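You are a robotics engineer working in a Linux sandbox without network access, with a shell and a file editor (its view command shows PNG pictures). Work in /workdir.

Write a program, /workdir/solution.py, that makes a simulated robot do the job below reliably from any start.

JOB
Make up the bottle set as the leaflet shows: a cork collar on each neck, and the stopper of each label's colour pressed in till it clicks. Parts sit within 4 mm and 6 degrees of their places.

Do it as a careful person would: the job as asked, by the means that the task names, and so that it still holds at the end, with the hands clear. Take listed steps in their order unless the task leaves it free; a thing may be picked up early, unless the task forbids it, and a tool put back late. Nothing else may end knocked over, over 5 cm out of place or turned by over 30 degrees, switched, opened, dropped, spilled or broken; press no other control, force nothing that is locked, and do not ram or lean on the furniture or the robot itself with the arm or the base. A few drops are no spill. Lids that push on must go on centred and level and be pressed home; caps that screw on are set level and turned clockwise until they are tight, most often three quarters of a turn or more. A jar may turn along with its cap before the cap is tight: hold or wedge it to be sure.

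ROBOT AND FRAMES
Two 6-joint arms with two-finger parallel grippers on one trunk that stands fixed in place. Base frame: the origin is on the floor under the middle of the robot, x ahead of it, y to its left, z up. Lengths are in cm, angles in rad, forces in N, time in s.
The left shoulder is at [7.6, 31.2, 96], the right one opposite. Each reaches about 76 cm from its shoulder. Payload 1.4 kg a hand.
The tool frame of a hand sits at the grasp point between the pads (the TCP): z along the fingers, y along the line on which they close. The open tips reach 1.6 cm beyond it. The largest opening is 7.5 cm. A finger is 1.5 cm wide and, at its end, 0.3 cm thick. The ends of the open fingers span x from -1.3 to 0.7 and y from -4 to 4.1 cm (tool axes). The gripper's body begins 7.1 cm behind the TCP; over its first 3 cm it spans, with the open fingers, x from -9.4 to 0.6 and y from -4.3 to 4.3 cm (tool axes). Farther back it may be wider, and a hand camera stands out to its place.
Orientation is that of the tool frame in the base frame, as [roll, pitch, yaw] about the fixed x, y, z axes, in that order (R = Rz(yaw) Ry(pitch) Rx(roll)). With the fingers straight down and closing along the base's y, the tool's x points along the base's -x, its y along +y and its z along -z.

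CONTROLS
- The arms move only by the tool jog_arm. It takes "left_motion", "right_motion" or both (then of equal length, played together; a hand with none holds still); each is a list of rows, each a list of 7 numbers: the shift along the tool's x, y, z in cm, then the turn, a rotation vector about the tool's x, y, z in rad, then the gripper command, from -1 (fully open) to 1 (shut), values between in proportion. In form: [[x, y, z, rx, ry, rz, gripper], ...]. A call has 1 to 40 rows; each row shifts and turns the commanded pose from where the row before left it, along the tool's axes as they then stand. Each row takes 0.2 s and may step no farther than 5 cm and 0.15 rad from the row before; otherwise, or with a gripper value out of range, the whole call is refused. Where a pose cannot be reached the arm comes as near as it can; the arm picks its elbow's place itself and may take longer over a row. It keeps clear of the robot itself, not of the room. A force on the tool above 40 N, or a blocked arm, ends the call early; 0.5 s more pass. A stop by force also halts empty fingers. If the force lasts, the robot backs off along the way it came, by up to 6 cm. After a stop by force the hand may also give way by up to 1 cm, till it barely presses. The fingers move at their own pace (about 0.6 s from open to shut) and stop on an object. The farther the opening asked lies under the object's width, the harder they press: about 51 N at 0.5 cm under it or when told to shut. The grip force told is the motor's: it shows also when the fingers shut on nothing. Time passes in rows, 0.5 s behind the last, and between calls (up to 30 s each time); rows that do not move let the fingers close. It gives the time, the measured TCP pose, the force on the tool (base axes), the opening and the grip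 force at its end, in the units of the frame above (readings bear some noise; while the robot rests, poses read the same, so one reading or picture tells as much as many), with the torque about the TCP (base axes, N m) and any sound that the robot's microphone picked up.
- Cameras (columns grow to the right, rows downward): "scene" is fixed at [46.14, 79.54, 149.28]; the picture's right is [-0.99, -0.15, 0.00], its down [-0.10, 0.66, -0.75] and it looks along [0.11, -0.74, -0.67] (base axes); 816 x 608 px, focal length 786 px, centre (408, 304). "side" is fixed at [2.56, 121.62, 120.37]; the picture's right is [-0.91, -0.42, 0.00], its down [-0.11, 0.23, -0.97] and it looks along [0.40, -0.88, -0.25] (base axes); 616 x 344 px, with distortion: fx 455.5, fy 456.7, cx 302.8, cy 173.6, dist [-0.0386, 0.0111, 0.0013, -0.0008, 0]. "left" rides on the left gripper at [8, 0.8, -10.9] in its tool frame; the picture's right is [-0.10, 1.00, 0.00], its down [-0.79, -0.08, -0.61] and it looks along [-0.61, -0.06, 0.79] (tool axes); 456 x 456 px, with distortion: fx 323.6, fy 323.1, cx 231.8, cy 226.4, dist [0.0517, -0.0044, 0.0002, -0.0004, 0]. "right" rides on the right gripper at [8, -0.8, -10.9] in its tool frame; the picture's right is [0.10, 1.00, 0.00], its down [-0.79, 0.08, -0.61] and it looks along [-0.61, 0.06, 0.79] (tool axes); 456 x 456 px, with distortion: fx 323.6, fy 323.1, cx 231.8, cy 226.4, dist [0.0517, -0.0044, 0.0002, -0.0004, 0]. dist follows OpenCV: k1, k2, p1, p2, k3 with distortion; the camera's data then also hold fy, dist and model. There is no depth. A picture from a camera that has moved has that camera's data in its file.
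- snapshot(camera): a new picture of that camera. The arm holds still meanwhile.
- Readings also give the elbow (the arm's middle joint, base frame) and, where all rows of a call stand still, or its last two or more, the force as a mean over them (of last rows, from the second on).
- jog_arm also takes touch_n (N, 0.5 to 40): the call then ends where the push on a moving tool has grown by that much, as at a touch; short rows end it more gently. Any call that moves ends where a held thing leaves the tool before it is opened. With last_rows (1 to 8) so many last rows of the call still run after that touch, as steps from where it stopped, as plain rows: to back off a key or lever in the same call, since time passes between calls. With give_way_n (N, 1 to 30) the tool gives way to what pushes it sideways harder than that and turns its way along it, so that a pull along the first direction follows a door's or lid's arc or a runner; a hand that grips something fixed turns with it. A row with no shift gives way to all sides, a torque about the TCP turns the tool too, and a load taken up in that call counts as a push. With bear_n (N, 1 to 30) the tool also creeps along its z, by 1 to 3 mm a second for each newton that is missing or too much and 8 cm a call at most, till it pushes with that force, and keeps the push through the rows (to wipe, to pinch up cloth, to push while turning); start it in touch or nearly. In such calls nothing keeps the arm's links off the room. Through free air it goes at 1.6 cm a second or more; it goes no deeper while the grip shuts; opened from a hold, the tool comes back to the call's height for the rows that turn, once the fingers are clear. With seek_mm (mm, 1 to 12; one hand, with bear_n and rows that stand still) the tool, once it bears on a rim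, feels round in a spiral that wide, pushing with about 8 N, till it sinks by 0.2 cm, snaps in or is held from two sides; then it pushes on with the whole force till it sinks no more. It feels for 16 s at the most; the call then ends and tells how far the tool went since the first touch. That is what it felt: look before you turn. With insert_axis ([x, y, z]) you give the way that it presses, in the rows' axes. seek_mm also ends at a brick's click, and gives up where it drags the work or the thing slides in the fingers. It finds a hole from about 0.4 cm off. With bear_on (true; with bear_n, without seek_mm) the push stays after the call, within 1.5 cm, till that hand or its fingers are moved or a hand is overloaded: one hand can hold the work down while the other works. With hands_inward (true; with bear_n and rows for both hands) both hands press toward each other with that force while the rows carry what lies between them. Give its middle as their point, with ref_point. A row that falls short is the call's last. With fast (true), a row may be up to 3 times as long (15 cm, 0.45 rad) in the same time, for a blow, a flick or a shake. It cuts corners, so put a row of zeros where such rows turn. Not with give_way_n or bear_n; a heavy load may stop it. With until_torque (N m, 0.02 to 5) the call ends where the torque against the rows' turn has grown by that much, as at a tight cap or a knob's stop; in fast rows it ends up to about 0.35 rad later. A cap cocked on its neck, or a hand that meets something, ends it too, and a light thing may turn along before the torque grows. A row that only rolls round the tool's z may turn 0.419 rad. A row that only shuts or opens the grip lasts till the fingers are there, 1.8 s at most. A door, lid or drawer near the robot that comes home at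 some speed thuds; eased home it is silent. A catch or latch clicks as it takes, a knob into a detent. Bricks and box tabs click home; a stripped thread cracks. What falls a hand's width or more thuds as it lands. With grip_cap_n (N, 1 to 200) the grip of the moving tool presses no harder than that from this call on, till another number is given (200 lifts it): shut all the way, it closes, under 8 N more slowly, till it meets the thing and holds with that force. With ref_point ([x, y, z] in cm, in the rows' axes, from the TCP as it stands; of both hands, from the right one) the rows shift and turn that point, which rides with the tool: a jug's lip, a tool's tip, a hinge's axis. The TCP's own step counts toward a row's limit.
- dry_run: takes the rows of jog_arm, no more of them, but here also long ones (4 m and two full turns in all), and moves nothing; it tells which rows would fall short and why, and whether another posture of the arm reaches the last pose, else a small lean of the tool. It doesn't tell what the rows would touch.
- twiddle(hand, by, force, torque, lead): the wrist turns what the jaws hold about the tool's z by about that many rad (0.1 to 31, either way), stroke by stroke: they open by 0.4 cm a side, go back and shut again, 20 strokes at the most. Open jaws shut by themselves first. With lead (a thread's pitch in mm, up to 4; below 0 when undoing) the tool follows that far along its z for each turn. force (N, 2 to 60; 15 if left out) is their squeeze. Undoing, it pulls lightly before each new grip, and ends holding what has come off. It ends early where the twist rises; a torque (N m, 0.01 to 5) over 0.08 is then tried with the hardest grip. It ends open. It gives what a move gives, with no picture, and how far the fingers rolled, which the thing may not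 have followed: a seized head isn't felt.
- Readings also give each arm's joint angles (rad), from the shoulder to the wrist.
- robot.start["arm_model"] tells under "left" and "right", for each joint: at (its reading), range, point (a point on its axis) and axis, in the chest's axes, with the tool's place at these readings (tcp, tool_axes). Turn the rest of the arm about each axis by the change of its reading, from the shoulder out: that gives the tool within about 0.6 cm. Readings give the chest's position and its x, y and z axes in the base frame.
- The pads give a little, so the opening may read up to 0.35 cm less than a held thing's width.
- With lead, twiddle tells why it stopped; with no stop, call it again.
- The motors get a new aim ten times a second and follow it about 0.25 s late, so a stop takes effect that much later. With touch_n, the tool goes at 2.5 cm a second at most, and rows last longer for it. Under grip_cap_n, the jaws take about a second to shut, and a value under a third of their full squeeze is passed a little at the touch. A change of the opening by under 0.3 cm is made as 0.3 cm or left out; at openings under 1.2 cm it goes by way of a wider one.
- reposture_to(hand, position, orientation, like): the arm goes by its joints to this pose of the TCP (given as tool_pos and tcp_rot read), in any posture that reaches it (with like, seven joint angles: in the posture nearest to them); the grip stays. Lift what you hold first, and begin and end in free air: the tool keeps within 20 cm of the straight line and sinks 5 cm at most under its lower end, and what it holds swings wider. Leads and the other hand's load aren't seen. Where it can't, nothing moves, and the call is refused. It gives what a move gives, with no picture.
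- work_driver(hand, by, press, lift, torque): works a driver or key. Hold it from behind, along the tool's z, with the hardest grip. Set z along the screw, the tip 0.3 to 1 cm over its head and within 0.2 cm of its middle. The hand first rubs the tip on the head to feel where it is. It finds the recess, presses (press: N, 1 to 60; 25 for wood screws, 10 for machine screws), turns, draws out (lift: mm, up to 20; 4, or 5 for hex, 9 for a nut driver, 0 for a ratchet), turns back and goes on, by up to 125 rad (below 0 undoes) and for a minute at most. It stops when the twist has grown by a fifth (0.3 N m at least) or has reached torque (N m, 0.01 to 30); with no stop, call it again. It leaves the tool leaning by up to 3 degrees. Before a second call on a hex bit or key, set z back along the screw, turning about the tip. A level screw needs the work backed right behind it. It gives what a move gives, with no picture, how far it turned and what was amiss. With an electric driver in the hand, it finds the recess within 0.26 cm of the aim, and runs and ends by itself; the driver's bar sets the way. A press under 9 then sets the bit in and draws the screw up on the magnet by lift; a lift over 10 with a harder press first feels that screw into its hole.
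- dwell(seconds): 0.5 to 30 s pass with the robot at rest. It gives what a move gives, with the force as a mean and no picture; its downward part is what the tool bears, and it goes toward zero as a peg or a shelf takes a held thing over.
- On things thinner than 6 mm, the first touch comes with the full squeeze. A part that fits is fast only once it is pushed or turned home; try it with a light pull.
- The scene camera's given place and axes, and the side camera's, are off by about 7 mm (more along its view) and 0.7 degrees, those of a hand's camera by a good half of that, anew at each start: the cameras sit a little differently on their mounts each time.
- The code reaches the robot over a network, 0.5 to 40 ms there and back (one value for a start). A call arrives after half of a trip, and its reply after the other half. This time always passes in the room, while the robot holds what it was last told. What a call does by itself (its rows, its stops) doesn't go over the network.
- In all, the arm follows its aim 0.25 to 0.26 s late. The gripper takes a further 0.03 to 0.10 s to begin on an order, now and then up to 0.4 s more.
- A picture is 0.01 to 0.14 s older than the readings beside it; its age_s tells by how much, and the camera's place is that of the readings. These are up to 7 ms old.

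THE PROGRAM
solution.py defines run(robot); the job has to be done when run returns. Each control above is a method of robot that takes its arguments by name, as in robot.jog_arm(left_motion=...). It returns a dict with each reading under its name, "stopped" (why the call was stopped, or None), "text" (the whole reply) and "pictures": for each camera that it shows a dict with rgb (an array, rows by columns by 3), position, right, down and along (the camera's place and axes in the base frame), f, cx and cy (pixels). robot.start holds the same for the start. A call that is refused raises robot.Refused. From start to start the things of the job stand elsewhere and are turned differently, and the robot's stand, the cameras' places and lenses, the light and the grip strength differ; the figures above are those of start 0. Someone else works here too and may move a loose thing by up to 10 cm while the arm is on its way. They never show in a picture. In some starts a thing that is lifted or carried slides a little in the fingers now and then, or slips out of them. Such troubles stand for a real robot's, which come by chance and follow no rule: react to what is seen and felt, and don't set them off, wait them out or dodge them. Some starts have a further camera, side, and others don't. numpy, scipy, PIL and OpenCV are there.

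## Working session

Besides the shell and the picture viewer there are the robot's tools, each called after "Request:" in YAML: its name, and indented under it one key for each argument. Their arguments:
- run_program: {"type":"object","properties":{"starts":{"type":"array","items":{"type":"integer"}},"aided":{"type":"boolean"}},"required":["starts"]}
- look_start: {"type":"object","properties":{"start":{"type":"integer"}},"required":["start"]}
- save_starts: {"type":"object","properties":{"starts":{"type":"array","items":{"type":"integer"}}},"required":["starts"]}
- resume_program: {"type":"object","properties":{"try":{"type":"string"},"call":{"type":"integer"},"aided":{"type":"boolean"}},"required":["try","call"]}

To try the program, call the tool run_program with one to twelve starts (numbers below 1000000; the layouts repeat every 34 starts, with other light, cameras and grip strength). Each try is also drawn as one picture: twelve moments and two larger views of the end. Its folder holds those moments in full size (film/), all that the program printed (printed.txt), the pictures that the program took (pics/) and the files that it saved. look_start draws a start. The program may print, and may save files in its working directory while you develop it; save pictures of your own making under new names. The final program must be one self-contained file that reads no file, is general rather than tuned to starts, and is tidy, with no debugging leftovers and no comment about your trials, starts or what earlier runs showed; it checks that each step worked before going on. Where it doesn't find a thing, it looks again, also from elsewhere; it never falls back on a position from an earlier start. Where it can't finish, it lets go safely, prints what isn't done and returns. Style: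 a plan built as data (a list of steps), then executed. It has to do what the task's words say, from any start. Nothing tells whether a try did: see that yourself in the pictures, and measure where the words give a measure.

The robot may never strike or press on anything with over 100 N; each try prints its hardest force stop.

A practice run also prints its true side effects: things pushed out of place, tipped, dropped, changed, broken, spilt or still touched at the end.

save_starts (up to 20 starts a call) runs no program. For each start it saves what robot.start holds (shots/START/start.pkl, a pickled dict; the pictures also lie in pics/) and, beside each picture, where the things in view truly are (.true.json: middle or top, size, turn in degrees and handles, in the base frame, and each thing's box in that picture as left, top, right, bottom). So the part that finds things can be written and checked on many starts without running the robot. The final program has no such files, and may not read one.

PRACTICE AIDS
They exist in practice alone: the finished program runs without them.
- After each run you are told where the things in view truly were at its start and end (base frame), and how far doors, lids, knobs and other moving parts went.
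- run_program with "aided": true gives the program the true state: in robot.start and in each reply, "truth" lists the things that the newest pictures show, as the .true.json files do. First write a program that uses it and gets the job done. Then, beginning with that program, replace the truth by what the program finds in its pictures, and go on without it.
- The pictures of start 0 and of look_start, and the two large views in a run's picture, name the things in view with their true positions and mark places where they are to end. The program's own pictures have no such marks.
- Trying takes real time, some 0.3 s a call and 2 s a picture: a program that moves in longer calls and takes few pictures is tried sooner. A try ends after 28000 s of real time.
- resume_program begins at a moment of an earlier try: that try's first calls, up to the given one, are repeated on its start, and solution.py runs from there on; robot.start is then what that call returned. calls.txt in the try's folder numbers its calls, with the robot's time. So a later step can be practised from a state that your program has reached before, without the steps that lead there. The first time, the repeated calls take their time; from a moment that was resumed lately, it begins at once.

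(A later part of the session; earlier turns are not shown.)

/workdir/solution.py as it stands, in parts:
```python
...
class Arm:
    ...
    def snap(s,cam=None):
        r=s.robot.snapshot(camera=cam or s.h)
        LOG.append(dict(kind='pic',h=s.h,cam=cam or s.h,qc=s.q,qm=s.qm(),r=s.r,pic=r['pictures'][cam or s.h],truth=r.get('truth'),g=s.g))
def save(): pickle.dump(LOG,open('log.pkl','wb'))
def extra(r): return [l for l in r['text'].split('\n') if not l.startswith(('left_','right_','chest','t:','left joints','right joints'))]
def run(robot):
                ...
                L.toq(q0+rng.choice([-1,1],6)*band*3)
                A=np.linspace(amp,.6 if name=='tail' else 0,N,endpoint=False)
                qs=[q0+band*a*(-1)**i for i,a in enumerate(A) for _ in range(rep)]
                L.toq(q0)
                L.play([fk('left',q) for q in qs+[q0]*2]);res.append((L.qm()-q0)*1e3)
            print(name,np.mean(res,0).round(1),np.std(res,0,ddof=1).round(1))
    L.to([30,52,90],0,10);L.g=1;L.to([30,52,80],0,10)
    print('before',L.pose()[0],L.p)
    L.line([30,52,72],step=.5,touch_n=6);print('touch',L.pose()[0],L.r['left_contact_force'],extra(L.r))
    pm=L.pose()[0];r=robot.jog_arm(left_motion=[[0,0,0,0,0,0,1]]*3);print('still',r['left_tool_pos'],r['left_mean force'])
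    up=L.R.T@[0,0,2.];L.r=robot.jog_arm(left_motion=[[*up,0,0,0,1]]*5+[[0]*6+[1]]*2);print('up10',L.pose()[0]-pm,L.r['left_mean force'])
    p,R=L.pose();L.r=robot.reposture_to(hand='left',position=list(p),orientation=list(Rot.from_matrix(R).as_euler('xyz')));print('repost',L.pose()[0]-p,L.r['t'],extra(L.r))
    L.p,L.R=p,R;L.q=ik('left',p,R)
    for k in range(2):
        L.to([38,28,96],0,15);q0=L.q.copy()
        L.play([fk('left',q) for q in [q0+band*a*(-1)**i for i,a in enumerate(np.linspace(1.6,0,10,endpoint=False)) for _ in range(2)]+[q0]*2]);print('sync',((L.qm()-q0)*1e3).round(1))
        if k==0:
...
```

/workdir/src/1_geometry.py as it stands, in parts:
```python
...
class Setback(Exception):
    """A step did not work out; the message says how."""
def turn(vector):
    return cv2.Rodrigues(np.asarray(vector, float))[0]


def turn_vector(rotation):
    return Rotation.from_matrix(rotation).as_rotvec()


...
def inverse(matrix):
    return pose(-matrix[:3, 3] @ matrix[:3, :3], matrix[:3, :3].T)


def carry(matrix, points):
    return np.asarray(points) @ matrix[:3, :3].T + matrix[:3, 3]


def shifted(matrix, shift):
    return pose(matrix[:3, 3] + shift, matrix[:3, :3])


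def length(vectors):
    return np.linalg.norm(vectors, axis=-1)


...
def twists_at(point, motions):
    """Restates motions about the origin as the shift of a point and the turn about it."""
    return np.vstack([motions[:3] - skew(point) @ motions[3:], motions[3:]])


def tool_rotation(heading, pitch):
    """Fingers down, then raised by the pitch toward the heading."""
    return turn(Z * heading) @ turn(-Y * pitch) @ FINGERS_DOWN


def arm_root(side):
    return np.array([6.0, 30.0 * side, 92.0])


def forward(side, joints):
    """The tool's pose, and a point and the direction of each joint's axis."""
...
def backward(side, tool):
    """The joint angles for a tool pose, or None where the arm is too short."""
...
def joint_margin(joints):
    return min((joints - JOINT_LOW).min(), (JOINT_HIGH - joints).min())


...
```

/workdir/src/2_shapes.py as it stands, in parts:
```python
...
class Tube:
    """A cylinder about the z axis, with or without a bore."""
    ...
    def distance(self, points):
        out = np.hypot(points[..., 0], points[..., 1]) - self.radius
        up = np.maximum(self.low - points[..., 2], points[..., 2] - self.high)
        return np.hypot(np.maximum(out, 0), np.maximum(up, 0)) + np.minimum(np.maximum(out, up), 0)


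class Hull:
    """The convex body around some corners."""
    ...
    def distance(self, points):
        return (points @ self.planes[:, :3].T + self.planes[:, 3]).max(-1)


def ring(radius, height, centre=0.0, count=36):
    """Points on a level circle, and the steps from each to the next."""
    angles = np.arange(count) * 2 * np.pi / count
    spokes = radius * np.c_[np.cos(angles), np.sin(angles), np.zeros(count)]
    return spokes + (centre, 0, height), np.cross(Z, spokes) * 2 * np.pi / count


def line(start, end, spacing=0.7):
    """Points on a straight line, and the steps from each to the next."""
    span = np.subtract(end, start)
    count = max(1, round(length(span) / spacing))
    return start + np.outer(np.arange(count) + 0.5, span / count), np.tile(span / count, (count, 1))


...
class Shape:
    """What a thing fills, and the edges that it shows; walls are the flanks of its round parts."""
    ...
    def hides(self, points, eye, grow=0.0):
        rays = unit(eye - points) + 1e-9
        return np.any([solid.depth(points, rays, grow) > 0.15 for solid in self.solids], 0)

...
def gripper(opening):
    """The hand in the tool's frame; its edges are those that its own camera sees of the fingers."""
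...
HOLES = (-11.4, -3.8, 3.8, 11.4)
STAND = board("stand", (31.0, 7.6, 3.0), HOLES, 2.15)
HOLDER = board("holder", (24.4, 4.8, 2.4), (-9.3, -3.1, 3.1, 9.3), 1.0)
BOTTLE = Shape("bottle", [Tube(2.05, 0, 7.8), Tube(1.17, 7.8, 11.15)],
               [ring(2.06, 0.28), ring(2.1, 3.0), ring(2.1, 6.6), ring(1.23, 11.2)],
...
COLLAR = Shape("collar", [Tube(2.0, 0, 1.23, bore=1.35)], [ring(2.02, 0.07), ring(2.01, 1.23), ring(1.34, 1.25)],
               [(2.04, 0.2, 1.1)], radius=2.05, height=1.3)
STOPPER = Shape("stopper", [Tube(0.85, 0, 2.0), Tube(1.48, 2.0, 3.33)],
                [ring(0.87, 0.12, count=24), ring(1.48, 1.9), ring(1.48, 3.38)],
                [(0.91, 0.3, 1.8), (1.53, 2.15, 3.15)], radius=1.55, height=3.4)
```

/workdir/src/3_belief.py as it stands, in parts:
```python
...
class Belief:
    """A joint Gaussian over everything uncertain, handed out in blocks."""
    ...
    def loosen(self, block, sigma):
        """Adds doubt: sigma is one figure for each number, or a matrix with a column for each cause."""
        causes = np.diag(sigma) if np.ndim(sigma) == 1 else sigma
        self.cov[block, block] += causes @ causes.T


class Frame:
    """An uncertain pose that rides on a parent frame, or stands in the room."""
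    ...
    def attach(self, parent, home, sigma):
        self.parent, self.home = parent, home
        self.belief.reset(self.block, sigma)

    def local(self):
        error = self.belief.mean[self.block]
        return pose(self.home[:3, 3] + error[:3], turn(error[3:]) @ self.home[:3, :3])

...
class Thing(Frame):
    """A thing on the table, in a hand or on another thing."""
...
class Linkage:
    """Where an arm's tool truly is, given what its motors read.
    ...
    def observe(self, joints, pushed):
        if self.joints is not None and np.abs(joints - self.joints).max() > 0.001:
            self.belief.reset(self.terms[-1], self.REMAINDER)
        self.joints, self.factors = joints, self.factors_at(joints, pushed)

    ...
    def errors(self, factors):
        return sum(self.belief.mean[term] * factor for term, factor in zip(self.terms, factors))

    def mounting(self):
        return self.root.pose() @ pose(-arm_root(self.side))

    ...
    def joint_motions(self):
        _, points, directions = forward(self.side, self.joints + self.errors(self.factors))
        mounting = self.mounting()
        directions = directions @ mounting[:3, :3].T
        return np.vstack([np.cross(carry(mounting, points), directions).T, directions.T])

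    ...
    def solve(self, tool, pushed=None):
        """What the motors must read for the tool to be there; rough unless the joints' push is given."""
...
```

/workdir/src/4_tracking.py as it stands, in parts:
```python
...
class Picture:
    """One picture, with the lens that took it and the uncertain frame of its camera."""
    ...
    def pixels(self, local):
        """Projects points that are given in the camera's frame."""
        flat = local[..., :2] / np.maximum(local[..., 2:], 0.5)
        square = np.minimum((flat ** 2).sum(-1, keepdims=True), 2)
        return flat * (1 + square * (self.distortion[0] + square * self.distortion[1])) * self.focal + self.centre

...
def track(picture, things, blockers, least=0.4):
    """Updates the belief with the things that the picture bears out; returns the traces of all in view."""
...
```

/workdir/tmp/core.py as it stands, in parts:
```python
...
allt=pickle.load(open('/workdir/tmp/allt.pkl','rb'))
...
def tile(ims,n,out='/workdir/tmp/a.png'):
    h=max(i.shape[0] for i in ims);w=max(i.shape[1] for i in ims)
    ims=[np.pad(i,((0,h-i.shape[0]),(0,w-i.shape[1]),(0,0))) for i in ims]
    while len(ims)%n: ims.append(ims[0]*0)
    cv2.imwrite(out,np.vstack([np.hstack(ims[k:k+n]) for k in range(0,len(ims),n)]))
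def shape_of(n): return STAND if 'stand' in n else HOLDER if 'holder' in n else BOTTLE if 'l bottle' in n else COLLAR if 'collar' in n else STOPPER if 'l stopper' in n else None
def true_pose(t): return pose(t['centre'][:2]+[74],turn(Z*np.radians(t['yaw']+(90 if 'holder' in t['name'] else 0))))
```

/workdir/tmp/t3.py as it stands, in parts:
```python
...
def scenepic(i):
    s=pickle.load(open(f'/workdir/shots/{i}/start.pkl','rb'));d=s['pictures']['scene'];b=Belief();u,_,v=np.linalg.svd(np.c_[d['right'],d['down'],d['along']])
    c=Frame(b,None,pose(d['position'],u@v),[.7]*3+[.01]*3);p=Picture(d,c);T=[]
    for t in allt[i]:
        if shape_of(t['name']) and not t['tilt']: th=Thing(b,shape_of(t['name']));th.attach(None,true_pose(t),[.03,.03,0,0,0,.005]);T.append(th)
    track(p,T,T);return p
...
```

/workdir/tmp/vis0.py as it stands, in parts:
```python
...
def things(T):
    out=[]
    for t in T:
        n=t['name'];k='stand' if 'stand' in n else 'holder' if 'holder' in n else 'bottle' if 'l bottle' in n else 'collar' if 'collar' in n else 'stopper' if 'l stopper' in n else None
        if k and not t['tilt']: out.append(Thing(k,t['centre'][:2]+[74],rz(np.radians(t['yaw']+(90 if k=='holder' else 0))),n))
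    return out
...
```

View /workdir/tmp/a.png

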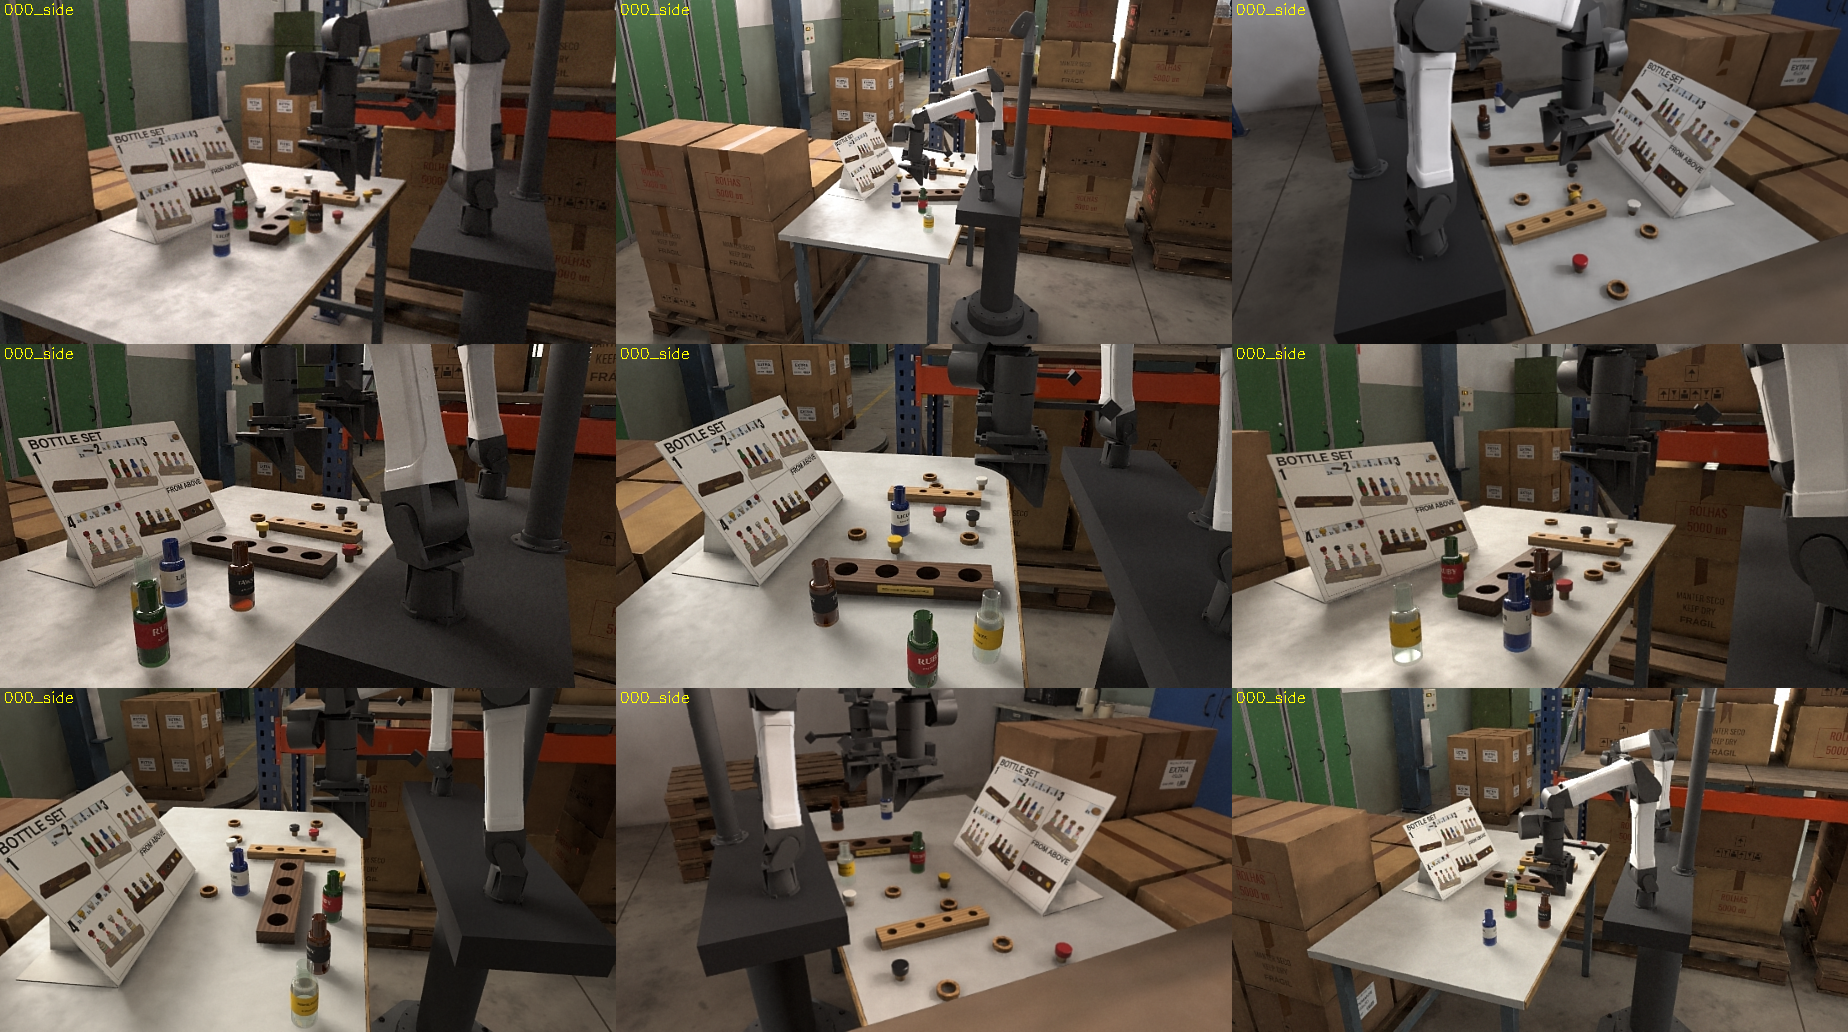

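```bash
cd /workdir
python3 - <<'E'
p='/workdir/src/2_shapes.py';s=open(p).read()
s=s.replace('''BOTTLE = Shape(''','''LEAFLET = Shape("leaflet", [Hull((x, y, z) for x in (-21, 21) for y, z in ((0, 0), (19.3, 0), (15.1, 26.5)))],
                [line((-21, 0, 0), (21, 0, 0), 1.5), line((-21, 15.1, 26.5), (21, 15.1, 26.5), 1.5),
                 line((-21, 0, 0), (-21, 15.1, 26.5), 1.5), line((21, 0, 0), (21, 15.1, 26.5), 1.5)], radius=29.0, height=26.5)
TRUNK = Shape("trunk", [Hull(itertools.product((-5, 17), (-43, 43), (80, 86.3))), Tube(4.0, 86, 160)], [], radius=50.0)
BOTTLE = Shape(''')
open(p,'w').write(s)
E
cat > src/6_arm.py <<'E'
# ------------------------------------------------------------------ arms

class Arm:
    """One arm with its hand and camera. Goals are true poses; the joints' friction is fed forward."""
    FRICTION = np.array([0.006, 0.015, 0.014, 0.018, 0.012, 0.011])
    LENS_AXES = np.array([[-0.0975, -0.787, -0.609], [0.995, -0.077, -0.060], [0.0, -0.612, 0.791]])

    def __init__(self, robot, belief, name):
        self.robot, self.name, self.side = robot, name, SIDES[name]
        self.linkage = Linkage(belief, self.side)
        mirror = np.array([[self.side, 1, 1], [1, self.side, self.side], [1, 1, 1]])
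        mount = pose((8.0, 0.78 * self.side, -10.9), Rotation.from_matrix(self.LENS_AXES * mirror).as_matrix())
        self.camera = Frame(belief, self.linkage, mount, (0.27, 0.25, 0.36, 0.005, 0.005, 0.005))
        self.hand = Thing(belief, gripper(FULL_OPENING), name)
        self.hand.parent = self.linkage
        self.reply, self.opening, self.load = robot.start, FULL_OPENING, None
        self.command = self.read_joints()
        self.lead = np.outer((-1, 0, 1), self.FRICTION)
        self.direction, self.synced = np.zeros(6, int), False
        self.take(robot.start)

    def read_joints(self):
        rotation = Rotation.from_euler("xyz", self.reply[f"{self.name}_tcp_rot"]).as_matrix()
        joints = backward(self.side, pose(self.reply[f"{self.name}_tool_pos"], rotation))
        return np.delete(self.reply[f"{self.name}_joint angles"], 2) if joints is None else joints

    def take(self, reply):
        self.reply = reply
        self.joints, self.width = self.read_joints(), reply[f"{self.name}_gripper_width"]
        self.linkage.observe(self.joints, np.tanh((self.command - self.joints) / 0.004))
        self.hand.shape = gripper(self.width)

    def pose(self):
        return self.linkage.pose()

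    def rows(self, commands):
        tools = [forward(self.side, joints)[0] for joints in [self.command, *commands]]
        steps = [inverse(a) @ b for a, b in itertools.pairwise(tools)]
        grip = 1 - 2 * self.opening / FULL_OPENING
        return [[*step[:3, 3].tolist(), *turn_vector(step[:3, :3]).tolist(), grip] for step in steps]

    def play(self, commands, **options):
        """Runs through joint commands, a row each; tells whether they all ran."""
        for first in range(0, len(commands), 40):
            part = commands[first:first + 40]
            self.reply = self.robot.jog_arm(**{f"{self.name}_motion": self.rows(part)}, **options)
            whole = not self.reply["stopped"] and "out of reach" not in self.reply["text"]
            self.command = part[-1] if whole and "bear_n" not in options else self.read_joints()
            self.synced &= self.command is part[-1]
            self.take(self.reply)
            if not whole:
                return False
        return True

    def sync(self):
        """Pins the robot's commanded pose down again after a call that left it unknown."""
        if self.synced:
            return
        tool = forward(self.side, self.joints)[0]
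        try:
            reply = self.robot.reposture_to(hand=self.name, position=tool[:3, 3].tolist(),
                                            orientation=Rotation.from_matrix(tool[:3, :3]).as_euler("xyz").tolist())
        except self.robot.Refused:
            return
        self.command, self.synced = self.joints, not reply["stopped"]
        self.take(reply)

    def stride(self, start, end):
        """The share of a full row that a joint step takes."""
        step = inverse(forward(self.side, start)[0]) @ forward(self.side, end)[0]
        return max(length(step[:3, 3]) / 4.5, length(turn_vector(step[:3, :3])) / 0.13, np.abs(end - start).max() / 0.15)

    def follow(self, route, pace=0.8, **options):
        """Moves through joint readings, easing in and out; tells whether it got through."""
        route = np.array([self.joints, *route])
        marks = np.cumsum([0] + [self.stride(a, b) + 1e-6 for a, b in itertools.pairwise(route)])
        count = int(marks[-1] / pace) + 2
        speeds = np.minimum(np.minimum(np.arange(count), np.arange(count)[::-1]) * 0.35 + 0.35, 1)
        places = np.cumsum(speeds) / speeds.sum() * marks[-1]
        stops = np.array([np.interp(places, marks, column) for column in route.T]).T
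        commands, anchor, start, synced = [self.command], self.joints.copy(), self.joints, self.synced
        for stop in stops:
            moving = np.abs(stop - anchor) > 0.0008
            self.direction[moving], anchor[moving] = np.sign(stop - anchor)[moving], stop[moving]
            goal = np.where(moving, stop + self.lead[self.direction + 1, range(6)], commands[-1])
            goal = goal.clip(JOINT_LOW + 0.005, JOINT_HIGH - 0.005)
            commands += list(np.linspace(commands[-1], goal, int(self.stride(commands[-1], goal)) + 2)[1:])
        through = self.play(commands[1:] + commands[-1:], **options)
        if through and synced and not options:
            learned = np.flatnonzero((np.abs(self.joints - start) > 0.01) & (np.abs(self.joints - route[-1]) < 0.012))
            self.lead[self.direction[learned] + 1, learned] += 0.3 * (route[-1] - self.joints)[learned]
        return through

    def straight(self, start, end):
        """Joint readings along the straight way between two poses; None if it leaves the arm's reach."""
        shift, twist = end[:3, 3] - start[:3, 3], turn_vector(end[:3, :3] @ start[:3, :3].T)
        shares = np.linspace(0, 1, int(max(length(shift) / 2, length(twist) / 0.1)) + 2)
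        route = [self.linkage.solve(pose(start[:3, 3] + k * shift, turn(k * twist) @ start[:3, :3]), self.direction)
                 for k in shares]
        return None if any(joints is None or joint_margin(joints) < 0.01 for joints in route) else route[1:]

    def glide(self, *goals, pace=0.6, **options):
        """Moves in straight lines through poses."""
        legs = [self.straight(a, b) for a, b in itertools.pairwise([self.pose(), *goals])]
        if any(leg is None for leg in legs):
            raise Setback(f"the {self.name} arm cannot reach there")
        return self.follow([joints for leg in legs for joints in leg], pace, **options)

    def nudge(self, point, goal):
        """Brings a point that rides with the tool over a goal by the wrist alone, which is the finest way."""
        slopes = twists_at(point, self.linkage.joint_motions())[:2, 3:]
        step = slopes.T @ np.linalg.solve(slopes @ slopes.T + 4 * np.eye(2), (goal - point)[:2])
        return self.follow([self.joints + np.r_[0, 0, 0, step.clip(-0.03, 0.03)]])

    def set_opening(self, opening, **options):
        self.opening = min(opening, FULL_OPENING)
        self.play([self.command] * 3, **options)


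E
cat > src/7_planning.py <<'E'
# ------------------------------------------------------------------ planning

CEILING = TABLE_HEIGHT + 16.0
PITCHES = np.radians(np.arange(-45, 56, 5))
HEADINGS = np.radians(np.arange(-180, 180, 12))
PINCH = np.array([0.0, 0.0, 0.9])
GRIP_HEIGHT = {"bottle": 5.4, "collar": 0.95, "stopper": 2.8}


def grip(shape, heading, pitch):
    """The tool's pose in the frame of a round part that it holds."""
    rotation = tool_rotation(heading, pitch)
    return pose(Z * GRIP_HEIGHT[shape.name] - rotation @ PINCH, rotation)


def hand_balls(opening):
    """Centres and radii of balls that stand for the hand, in the tool's frame."""
    balls = []
    for z, sign in itertools.product((1.4, 0.4, -0.6, -1.6, -3, -4.4, -5.8, -7.1), (1, -1)):
        back, thick = np.interp(-z, (-1.6, 0, 7.1), (-0.5, -1.9, -8)), np.interp(-z, (-1.4, 1.3, 7.1), (0.3, 0.7, 3.1))
        balls += [(x, sign * (opening / 2 + y), z, 0) for x in (0.7, back / 2, back) for y in (0, thick)]
    balls += [(x, y, -8.3, 1.5) for x in (-8, -5.6, -3.2, -0.8) for y in (-3.2, 0, 3.2)]
    balls += [(-4.4, 0, z, 3) for z in (-12, -15, -18)] + [(-9.5, 0, -19.5, 4)]
    balls += [(x, 0, -12.5, 1.1) for x in (0, 2, 4, 6)] + [(8.85, y, -12, 1.7) for y in (-0.8, 0.8)]
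    return np.array(balls)


def part_balls(shape, hold):
    """The same for a part whose pose in the tool's frame is hold."""
    points = np.vstack([ring(solid.radius + 0.05, z, count=10)[0] for solid in shape.solids
                        for z in np.linspace(solid.low, solid.high, 2 + int((solid.high - solid.low) / 3))])
    return np.c_[carry(hold, points), np.zeros(len(points))]


@dataclass
class Visit:
    """A way for a hand down to its work: from the perch to the lifted pose, then straight down."""
    arm: Arm
    heading: float
    pitch: float
    work: np.ndarray
    cost: float
    lifted: np.ndarray = None
    perch: np.ndarray = None


class Planner:
    """Rates ways of taking and placing one part among the things as they are believed to stand."""

    def __init__(self, arms, obstacles, part, play):
        self.arms, self.part, self.opening = arms, part, min(2 * part.shape.radius + play, FULL_OPENING)
        self.obstacles = [(thing, inverse(thing.pose()), thing.position()) for thing in obstacles if thing is not part]

    def clearance(self, centres, radii, skip=()):
        least = np.inf
        for thing, back, position in self.obstacles:
            near = length(centres[:, :2] - position[:2]) - radii < thing.shape.radius + 3 + 9 * (abs(back[2, 2]) < 0.9)
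            if thing not in skip and near.any():
                least = min(least, (thing.shape.distance(carry(back, centres[near])) - radii[near]).min())
        return least

    def sweep(self, balls, start, end, skip=()):
        """The least clearance of balls on a straight way."""
        shift = end[:3, 3] - start[:3, 3]
        centres = carry(start, balls[:, :3]) + np.linspace(0, 1, int(length(shift) / 1.2) + 2)[:, None, None] * shift
        return self.clearance(centres.reshape(-1, 3), np.tile(balls[:, 3], len(centres)), skip)

    @staticmethod
    def posture_cost(joints):
        if joints is None or joint_margin(joints) < 0.06 or joints[2] < 0.5 or abs(joints[0]) > 1.9:
            return np.inf
        return (max(0, 0.2 - joint_margin(joints)) * 8 + max(0, 0.9 - joints[2]) * 4
                + 0.5 * (joints[4] - np.pi / 2) ** 2 + 0.1 * joints[5] ** 2)

    def complete(self, visit, target, hold, rise, skip):
        """Adds the best way out, and the cost of tight gaps and of a blocked view; false if there is none."""
        hand, work = hand_balls(self.opening), visit.work
        heights = carry(work, hand[:, :3])[:, 2] - hand[:, 3] - TABLE_HEIGHT
        if heights.min() < -0.1 or heights[hand[:, 2] < -3].min() < 0.8:
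            return False
        visit.lifted = shifted(work, Z * rise)
        points = forward(visit.arm.side, visit.arm.linkage.solve(work))[1]
        gap = min(self.sweep(hand, work, visit.lifted), self.clearance(np.linspace(points[2], points[4], 8), np.full(8, 4.0)))
        if gap < 0.3:
            return False
        balls = np.vstack([hand, part_balls(self.part.shape, hold)])
        climb = max(CEILING - (carry(visit.lifted, balls[:, :3])[:, 2] - balls[:, 3]).min(), 3.0)
        ways = []
        for lean in (1.0, 0.5, 0.0):
            way = Z * (1 - lean) - work[:3, 2] * lean
            perch = shifted(visit.lifted, way * climb / max(way[2], 0.4))
            posture = max(self.posture_cost(visit.arm.linkage.solve(place)) for place in (visit.lifted, perch))
            if way[2] > 0.4 and np.isfinite(posture):
                tight = min(gap, self.sweep(hand, visit.lifted, perch),
                            self.sweep(balls[len(hand):], visit.lifted, perch, skip) + 0.3)
                eyes = [carry(place, (8, 0, -10.9)) for place in (visit.lifted, perch)]
                blocked = np.mean([any(thing.shape.hides(carry(back, target), carry(back, eye), 0.4).any()
                                       for thing, back, _ in self.obstacles if thing not in skip) for eye in eyes])
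                if tight >= 0.3:
                    ways.append((0.3 * posture + 1.5 * max(0, 1.8 - tight) ** 2 + 1.5 * blocked + 0.3 * (1 - lean), perch))
                    if tight > 1.8 and not blocked:
                        break
        if ways:
            extra, visit.perch = min(ways, key=lambda way: way[0])
            visit.cost += extra
        return bool(ways)

    def visits(self, arm, place, pitch, rise, skip=(), hold=None):
        """Workable visits, best first, for the part at a place; hold is its pose in the hand if it is held."""
        shape, options, good = self.part.shape, [], []
        hold = inverse(grip(shape, 0, pitch)) if hold is None else hold
        for heading in HEADINGS:
            work = place @ pose(rotation=turn(Z * heading)) @ inverse(hold)
            if work[2, 2] < -0.45 and abs(work[2, 1]) < 0.25:
                options.append(Visit(arm, heading, pitch, work, self.posture_cost(arm.linkage.solve(work)) + 4 * abs(work[2, 1])))
        for visit in sorted(options, key=lambda option: option.cost):
            if visit.cost > min([50.0] + [other.cost - 0.15 for other in good]):
                break
            if self.complete(visit, carry(place, [Z * shape.height / 2]), hold, rise, skip):
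                good.append(visit)
        return sorted(good, key=lambda visit: visit.cost)

    def transfer(self, start, goal, rise, skip=(), bound=np.inf):
        """The cheapest cost and pair of visits that take the part from start to goal in one grip."""
        best = bound, None, None
        for pitch, arm in itertools.product(sorted(PITCHES, key=pitch_cost), self.arms):
            base = pitch_cost(pitch)
            placing = self.visits(arm, goal, pitch, rise, skip) if base < best[0] else []
            taking = self.visits(arm, start, pitch, 1.0) if placing and base + placing[0].cost < best[0] else []
            if taking and base + placing[0].cost + taking[0].cost < best[0]:
                best = base + placing[0].cost + taking[0].cost, taking[0], placing[0]
        return best


def pitch_cost(pitch):
    return 5 * (pitch - 0.25) ** 2


E
cat > tmp/t4.py <<'E'
from core import *
class Fake:
    def __init__(s,i): s.start=pickle.load(open(f'/workdir/shots/{i}/start.pkl','rb'))
def world(i):
    b=Belief();rb=Fake(i);arms=[Arm(rb,b,n) for n in SIDES];T=[]
    for t in allt[i]:
        sh=shape_of(t['name']) or LEAFLET;th=Thing(b,sh,t['name'].split()[0]);P=true_pose(t)
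        if sh is LEAFLET: P=P@pose((0,-9.65,0))
        th.attach(None,P,np.zeros(6));T.append(th)
    T.append(Thing(b,TRUNK));return arms,T
if __name__=='__main__':
  for i in map(int,sys.argv[1:]):
    arms,T=world(i);st=[t for t in T if t.shape is STAND][0];out=[];t0=time.time()
    B=[[t for t in T if t.shape is BOTTLE and t.colour==c][0] for c in('green','brown','blue','clear')]
    S=[[t for t in T if t.shape is STOPPER and t.colour==c][0] for c in('red','black','white','yellow')];C=[t for t in T if t.shape is COLLAR]
    order=sorted(range(4),key=lambda k:-length(carry(st.pose(),(HOLES[k],0,0))-arm_root(1)))
    for parts,z,rise,par in((B,1.2,2.3,lambda k:st),(C,9.2,3.7,lambda k:B[k]),(S,10.5,2.4,lambda k:B[k])):
        for k in order:
            g=st.pose()@pose((HOLES[k],0,z));c,a,b=Planner(arms,T,parts[k],2.2).transfer(parts[k].pose(),g,rise,(par(k),))
            out.append('%s%+3d %4.1f'%(a.arm.name[0],round(np.degrees(a.pitch)),c) if a else '   ---   ');parts[k].attach(None,g,np.zeros(6))
    print('%2d'%i,'|'.join(out),'%.0fs'%(time.time()-t0),flush=True)
E
cd tmp; export OMP_NUM_THREADS=1 OPENBLAS_NUM_THREADS=1; (python3 t4.py $(seq 0 16) > o1.txt &  python3 t4.py $(seq 17 33) > o2.txt; wait); cat o1.txt o2.txt
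```

```text
 0 l+30  0.4|l+25  0.2|l+20  0.2|l+35  0.8|r+35  1.5|l+45  2.1|   ---   |   ---   |l+35  0.8|r+50  2.1|   ---   |l+20  0.1 4s
 1 l+10  0.0|l+15  0.0|r+15  0.0|l+15  0.1|r+30  1.2|r+20  0.6|r+10  0.5|l-15  2.1|l+35  0.8|r+20  0.3|r+15  0.1|r+15  0.1 10s
 2 l+30  0.5|l+20  0.1|l+15  0.0|l+10  0.1|r+25  0.9|l+25  0.9|r+35  1.3|r+40  2.5|r+25  0.3|l+20  0.8|l+15  0.1|l+15  0.1 5s
 3 l+15  0.0|l+25  0.2|l+15  0.1|l+15  0.2|r+45  2.6|r+45  3.1|   ---   |l+45  2.4|l+15  0.1|r+50  2.1|l+45  2.5|l+35  0.8 9s
 4 l+30  0.4|l+20  0.1|l+15  0.1|l+20  0.1|r+20  0.6|r+15  0.7|l+15  0.8|r +5  0.6|r+30  0.5|r+10  0.1|r+15  0.1|l+15  0.1 8s
 5 l+15  0.0|l+10  0.0|l+20  0.2|l+20  0.3|r+25  0.9|   ---   |r+35  2.0|   ---   |r+30  0.6|l+40  1.1|l+15  0.2|l+15  0.1 8s
 6 l+15  0.0|l+15  0.1|l+20  0.2|l+15  0.1|r+25  0.7|l+20  1.0|l+40  3.0|l+10  0.5|l+25  0.7|r+35  0.9|l+10  0.1|   ---    8s
 7 l+20  0.1|l+15  0.1|l+15  0.1|l +5  0.2|r+10  0.4|r+25  0.8|r+25  0.9|l+15  0.5|r+10  0.2|r+15  0.1|r+20  0.1|l+25  0.3 8s
 8 l+20  0.1|l+15  0.1|l+15  0.1|l+15  0.1|r+35  1.3|l+10  0.4|r+35  1.7|r+45  3.0|r+20  0.2|r+30  1.1|l+15  0.1|l+30  0.7 8s
 9 l+30  0.6|l+25  0.4|l+20  0.2|l+45  1.4|r+35  1.4|l+25  0.7|   ---   |   ---   |r+35  1.1|r+45  4.2|l+20  0.3|l+20  0.1 4s
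10 l+30  0.4|l+20  0.1|l+15  0.1|l+15  0.2|l+35  1.3|r+35  1.7|l+15  0.5|   ---   |r+40  1.2|r+40  1.1|r+45  1.6|l+15  0.1 6s
11 l+15  0.0|l+15  0.1|l+20  0.2|l+15  0.1|l+20  0.6|l+15  0.5|l+20  0.6|l+15  0.5|r+25  0.4|l+10  0.2|l+15  0.2|l+15  1.2 6s
12 l+20  0.0|l+15  0.0|l+10  0.0|l+15  0.0|l+20  0.8|r+30  1.0|l+10  0.4|r+20  0.6|l+30  1.0|r+35  0.8|l+15  0.1|r+20  0.2 6s
13 l+35  0.7|l+20  0.1|l+15  0.0|l+15  0.0|r+40  1.6|r+25  0.8|l+10  0.4|r+15  0.5|r+40  1.3|r+30  0.5|r+15  0.1|r+15  0.1 6s
14 l+15  0.1|l+15  0.1|l+20  0.1|l+15  0.1|l+30  1.0|r+15  0.5|l+10  0.4|r+45  2.3|r+15  0.1|r+30  0.5|r+25  0.3|l+15  0.1 9s
15 l+15  0.1|l+10  0.0|l+30  0.4|l+15  0.0|   ---   |l+35  1.4|l+25  0.7|r+35  1.4|l+20  0.1|r+50  2.1|l+15  0.1|r+35  0.9 7s
16 l+10  0.0|l+15  0.1|l+15  0.1|l+15  0.2|r+25  0.7|r+35  1.4|l+10  0.4|l+40  3.1|r+25  0.3|l+15  0.1|l+35  0.8|l+20  0.3 9s
17 l+30  0.4|l+25  0.4|l+25  0.2|l+25  0.6|l+30  1.1|l+45  2.1|l+35  1.9|   ---   |l+35  0.8|l+30  0.5|r+55  3.7|l+30  0.5 3s
18 l -5  1.0|l+15  0.1|l+15  0.1|l +5  0.2|r+10  0.4|r+15  0.5|l+10  0.5|r+45  2.3|r+15  0.1|r-10  1.8|l+25  0.3|l+20  0.2 9s
19 l+25  0.2|l+20  0.1|l+35  0.7|l+40  1.2|r+35  1.6|r+25  0.7|r+30  1.4|r+45  2.2|r+20  0.1|l+20  0.2|l+15  0.1|r+45  2.1 7s
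20 l+35  1.0|l+30  0.4|l+15  0.0|l+20  0.1|l+35  1.4|l+45  2.8|r+45  3.9|   ---   |l+35  1.2|l+30  0.5|l+45  2.1|l+15  0.1 5s
21 l+30  0.7|l+25  0.3|r+30  0.4|l+15  0.0|l+35  1.3|r+45  2.1|r+40  1.8|r+20  0.8|l+40  1.1|l+25  0.3|r+35  0.9|r+25  0.5 5s
22 l+15  0.0|l+10  0.1|l+15  0.1|l+15  0.1|r+35  2.0|r+20  0.7|r+10  0.4|r+15  0.5|r+35  0.9|l+15  0.1|r+15  1.2|r+15  0.1 10s
23 l+10  0.1|l +5  0.2|l+15  0.0|l+20  0.2|r+10  0.4|r +5  0.5|r-10  2.3|l+20  0.6|l+15  0.1|r+15  0.1|r-10  3.2|r+20  0.2 12s
24 l+15  0.0|l+15  0.1|l+10  0.0|l+25  0.5|l+30  1.0|l+15  0.5|l+10  0.4|l+35  1.3|l+20  0.5|r+40  1.2|l+55  2.9|l+25  0.3 7s
25 l+20  0.2|l+20  0.1|l+15  0.2|l+15  0.2|l+15  0.5|r+40  1.7|l+25  3.2|   ---   |r+30  0.5|r+40  1.2|r+50  2.3|l+15  0.1 8s
26 l+10  0.0|l+20  0.2|l+20  0.2|l+15  0.1|l+20  0.8|l+10  0.6|l+25  0.7|l+15  0.5|r+25  0.3|l+10  0.7|l+10  0.1|l+50  2.4 7s
27 l+50  2.0|l+40  1.0|l+30  0.5|l+40  1.4|r+25  0.7|r+30  1.0|r+45  4.1|l+30  1.1|   ---   |r+30  0.7|r+40  1.2|l+25  0.4 3s
28 l+15  0.0|l+15  0.1|l+15  0.1|r+25  0.2|r+30  1.0|r+10  0.4|r+15  0.5|r+25  0.9|r+15  0.1|l+20  0.1|r+15  0.1|r+30  0.5 10s
29 l+10  0.0|l+15  0.0|l+15  0.0|l+15  0.0|l+10  0.4|r+35  1.7|l+30  1.0|r-20  3.6|r+45  1.7|   ---   |r+30  0.5|r+25  0.5 11s
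30 r+15  1.2|l+15  0.0|l+10  0.1|r +5  0.4|r+20  0.6|r+10  0.4|r +5  0.6|r+10  0.5|r+20  0.2|r +0  1.7|r+15  0.2|r+25  0.3 13s
31 l+40  1.0|l+25  0.2|l+15  0.0|l+15  0.0|   ---   |r+45  2.2|r+30  1.0|r+20  0.6|r+55  4.5|l+30  0.7|r+30  0.8|r+30  0.5 4s
32 l+20  0.1|l+20  0.2|l+20  0.2|l+15  0.1|l+25  0.7|l+40  1.6|l+45  2.7|l+10  0.4|l+35  0.9|l+15  0.1|l+15  0.1|l+15  0.1 6s
33 l+20  0.1|l+15  0.1|l+15  0.1|l+25  0.4|l+20  0.7|l+30  1.0|l+45  2.1|   ---   |l+35  1.5|l+15  0.1|l+15  0.1|l+20  0.2 7s
```

```bash
cd /workdir; cat > build.sh <<'E'
#!/bin/bash
cd /workdir; cat src/[0-9]_*.py "$@" > solution.py; python3 -m py_compile solution.py && wc -l solution.py
E
chmod +x build.sh
cat > exp/e1.py <<'E'
import pickle
np.set_printoptions(precision=2,suppress=True,linewidth=170)
LOG=[]
def shape_of(n): return STAND if 'stand' in n else HOLDER if 'holder' in n else BOTTLE if 'l bottle' in n else COLLAR if 'collar' in n else STOPPER if 'l stopper' in n else LEAFLET
def true_pose(t): return pose(t['centre'][:2]+[74],turn(Z*np.radians(t['yaw']+(90 if 'holder' in t['name'] else 0))))@pose((0,-9.65*(t['name']=='leaflet'),0))
def extra(r): return [l for l in r['text'].split('\n') if not l.startswith(('left_','right_','chest','t:','left joints','right joints','truth'))]
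def overlay(pic,traces,sc=2):
    im=cv2.resize(pic.rgb,None,fx=sc,fy=sc,interpolation=cv2.INTER_CUBIC)[...,::-1].copy()
    for t in traces:
        for u,o,s in zip(t.pixels,t.offsets,t.sharpness): cv2.circle(im,tuple(((u+.5)*sc-.5).round().astype(int)),1,(0,255,0) if s>.4 and abs(o)<1 else (0,0,255),-1)
        cv2.putText(im,'%.2f'%t.support,tuple((t.pixels.mean(0)*sc).astype(int)),0,.45,(255,0,255),1)
    return im
class Job:
    def __init__(s,robot):
        s.robot=robot;s.belief=b=Belief();s.arms=[Arm(robot,b,n) for n in SIDES];s.things=[];s.n=0
        for t in robot.start['truth']:
            th=Thing(b,shape_of(t['name']),t['name'].split()[0]);th.tname=t['name'];th.attach(None,true_pose(t),[.05,.05,0,0,0,.01*(th.shape in(STAND,HOLDER))]);s.things.append(th)
        s.trunk=Thing(b,TRUNK)
        for a in s.arms: track(Picture(robot.start['pictures'][a.name],a.camera),[a.hand],[])
    def look(s,arm,tag=''):
        r=s.robot.snapshot(camera=arm.name);s.truth=r.get('truth',[]);p=Picture(r['pictures'][arm.name],arm.camera);before=arm.pose()
        bl=s.things+[arm.hand,s.trunk];tr=track(p,[t for t in s.things if t is not arm.load and t.shape is not LEAFLET],bl)
        if arm.load: tr.update(track(p,[arm.load],bl))
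        s.n+=1;cv2.imwrite('o%03d_%s.jpg'%(s.n,tag),overlay(p,tr.values(),1.5))
        LOG.append(dict(n=s.n,tag=tag,pic=r['pictures'][arm.name],cam=arm.camera.pose(),tool=arm.pose(),width=arm.width,things=[(t.shape.name,t.colour,t.pose(),t is arm.load) for t in s.things],truth=s.truth))
        print('  look',s.n,tag,'jump',(arm.pose()-before)[:3,3]*10,('hold %.2f %s %s'%(tr[arm.load].support,s.belief.mean[arm.load.block][:3]*10,np.degrees(s.belief.mean[arm.load.block][3:]))) if arm.load in tr else '')
        return tr
    def tr(s,th):
        c=[t for t in s.truth if t['name']==th.tname]
        if c: t=min(c,key=lambda t:length(np.array(t['centre'])-th.position()));return t['centre'],t['tilt'],t['foot_top_z'],'est',carry(th.pose(),Z*th.shape.height/2)
    def perch(s,arm,r,a,z,pitch): a=np.radians(a)*arm.side;return pose(arm_root(arm.side)*[1,1,0]+[r*np.cos(a),r*np.sin(a),z],tool_rotation(a,np.radians(pitch)))
    def travel(s,arm,goal):
        arm.sync();route=[];balls=hand_balls(arm.opening)
        if arm.load: balls=np.vstack([balls,part_balls(arm.load.shape,arm.load.local())])
        for q in np.linspace(arm.joints,arm.linkage.solve(goal),10)[1:]:
            T=arm.linkage.mounting()@forward(arm.side,q+arm.linkage.errors(arm.linkage.factors))[0]
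            low=(carry(T,balls[:,:3])[:,2]-balls[:,3]).min();q[1]-=max(0,CEILING-1-low)/length(T[:2,3]-arm_root(arm.side)[:2]);route.append(q)
        if not arm.follow(route): print('TRAVEL',extra(arm.reply))
    def park(s,arm): s.travel(arm,s.perch(arm,17,40,104,10))
    def err(s,arm,goal): d=arm.pose();return (d-goal)[:3,3]*10,np.degrees(turn_vector(d[:3,:3]@goal[:3,:3].T))
    def move(s,part,parent,seat,entry,force):
        print(part.name,'t',max(a.reply['t'] for a in s.arms))
        P=Planner(s.arms,s.things+[s.trunk],part,2.2);goal=lambda:parent.pose()@pose(seat)
        c,a,b=P.transfer(part.pose(),goal(),entry-seat[2]+.5,(parent,))
        if not a: print('no plan');return
        arm=a.arm
        if s.last not in(None,arm): s.park(s.last)
        s.last=arm;arm.opening=P.opening;print('  plan',arm.name,np.degrees([a.pitch,a.heading,b.heading]),c)
        s.travel(arm,a.perch);s.look(arm,'perch')
        work=lambda:part.pose()@grip(part.shape,a.heading,a.pitch)
        arm.glide(shifted(work(),Z*1.0),shifted(work(),Z*.3));print('  at',*s.err(arm,shifted(work(),Z*.3)));s.look(arm,'pregrasp')
        arm.glide(work());print('  at',*s.err(arm,work()))
        arm.set_opening(0);print('  shut',arm.width,arm.reply[arm.name+'_grasp_force'],*s.err(arm,work()),extra(arm.reply))
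        h=inverse(arm.pose())@part.pose();h[1,3]=0;part.attach(arm.linkage,h,[.1,.05,.08,.015,.02,0]);arm.load=part
        arm.glide(shifted(arm.pose(),Z*1.),a.perch);s.look(arm,'lifted');print('  w',arm.width,s.tr(part),extra(arm.reply))
        s.travel(arm,b.perch);s.look(arm,'carry')
        at=lambda z:parent.pose()@pose((seat[0],seat[1],z),parent.pose()[:3,:3].T@goal0[:3,:3]@turn(Z*b.heading))@inverse(part.local()@pose(rotation=turn(Z*a.heading)))
        goal0=goal()
        arm.glide(at(entry+1.2),at(entry+.4));s.look(arm,'hover')
        rel=lambda:(inverse(parent.pose())@part.pose())
        def show(tag): r=rel();print('  ',tag,'off',(r[:3,3]-[seat[0],0,entry])*10,'tilt',np.degrees(r[:2,2]),'F',arm.reply[arm.name+'_contact_force'],'t',arm.reply['t'])
        show('hover')
        for k in range(3):
            g=carry(parent.pose(),(seat[0],0,entry))
            if length((part.position()-g)[:2])<.05: break
            arm.nudge(part.position(),g);show('nudge')
        s.look(arm,'aligned');show('aligned');print('  ',s.tr(part),s.tr(parent))
        arm.play([arm.command]*10,bear_n=force,seek_mm=3,insert_axis=(-arm.pose()[2,:3]).tolist());show('seek');print('  ',extra(arm.reply))
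        s.belief.loosen(s.stand.block,[.1,.1,0,0,0,.01]);s.belief.loosen(part.block,[.1,.02,.1,.01,.03,0]);s.look(arm,'in');show('in');print('  ',s.tr(part),s.tr(parent))
        z=rel()[2,3];arm.set_opening(P.opening);print('  open',extra(arm.reply));arm.load=None
        part.attach(parent,pose((seat[0],0,z)),[.06,.06,.2,.02,.02,0])
        arm.glide(b.lifted,b.perch);s.look(arm,'done');print('  final',part.local()[:3,3],np.degrees(part.local()[:2,2]),s.tr(part))
def run(robot):
    J=Job(robot);J.last=None;T=J.things;st=J.stand=[t for t in T if t.shape is STAND][0]
    try:
        for a in J.arms: J.park(a)
        for a in J.arms:
            for h in(15,-35): J.travel(a,J.perch(a,22,h,106,20));J.look(a,'survey')
            J.park(a)
        B=[[t for t in T if t.shape is BOTTLE and t.colour==c][0] for c in('green','brown','blue','clear')]
        S=[[t for t in T if t.shape is STOPPER and t.colour==c][0] for c in('red','black','white','yellow')];C=[t for t in T if t.shape is COLLAR]
        ks=sorted(range(4),key=lambda k:-length(carry(st.pose(),(HOLES[k],0,0))-arm_root(1)))[1::2]
        for k in ks: J.move(B[k],st,(HOLES[k],0,1.2),3,8)
        for k in ks: J.move(C[k],B[k],(0,0,8),11.2,8)
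        for k in ks: J.move(S[k],B[k],(0,0,9.3),11.2,28)
    finally: pickle.dump(LOG,open('log.pkl','wb'))
E
./build.sh exp/e1.py
```

```text
934 solution.py
```

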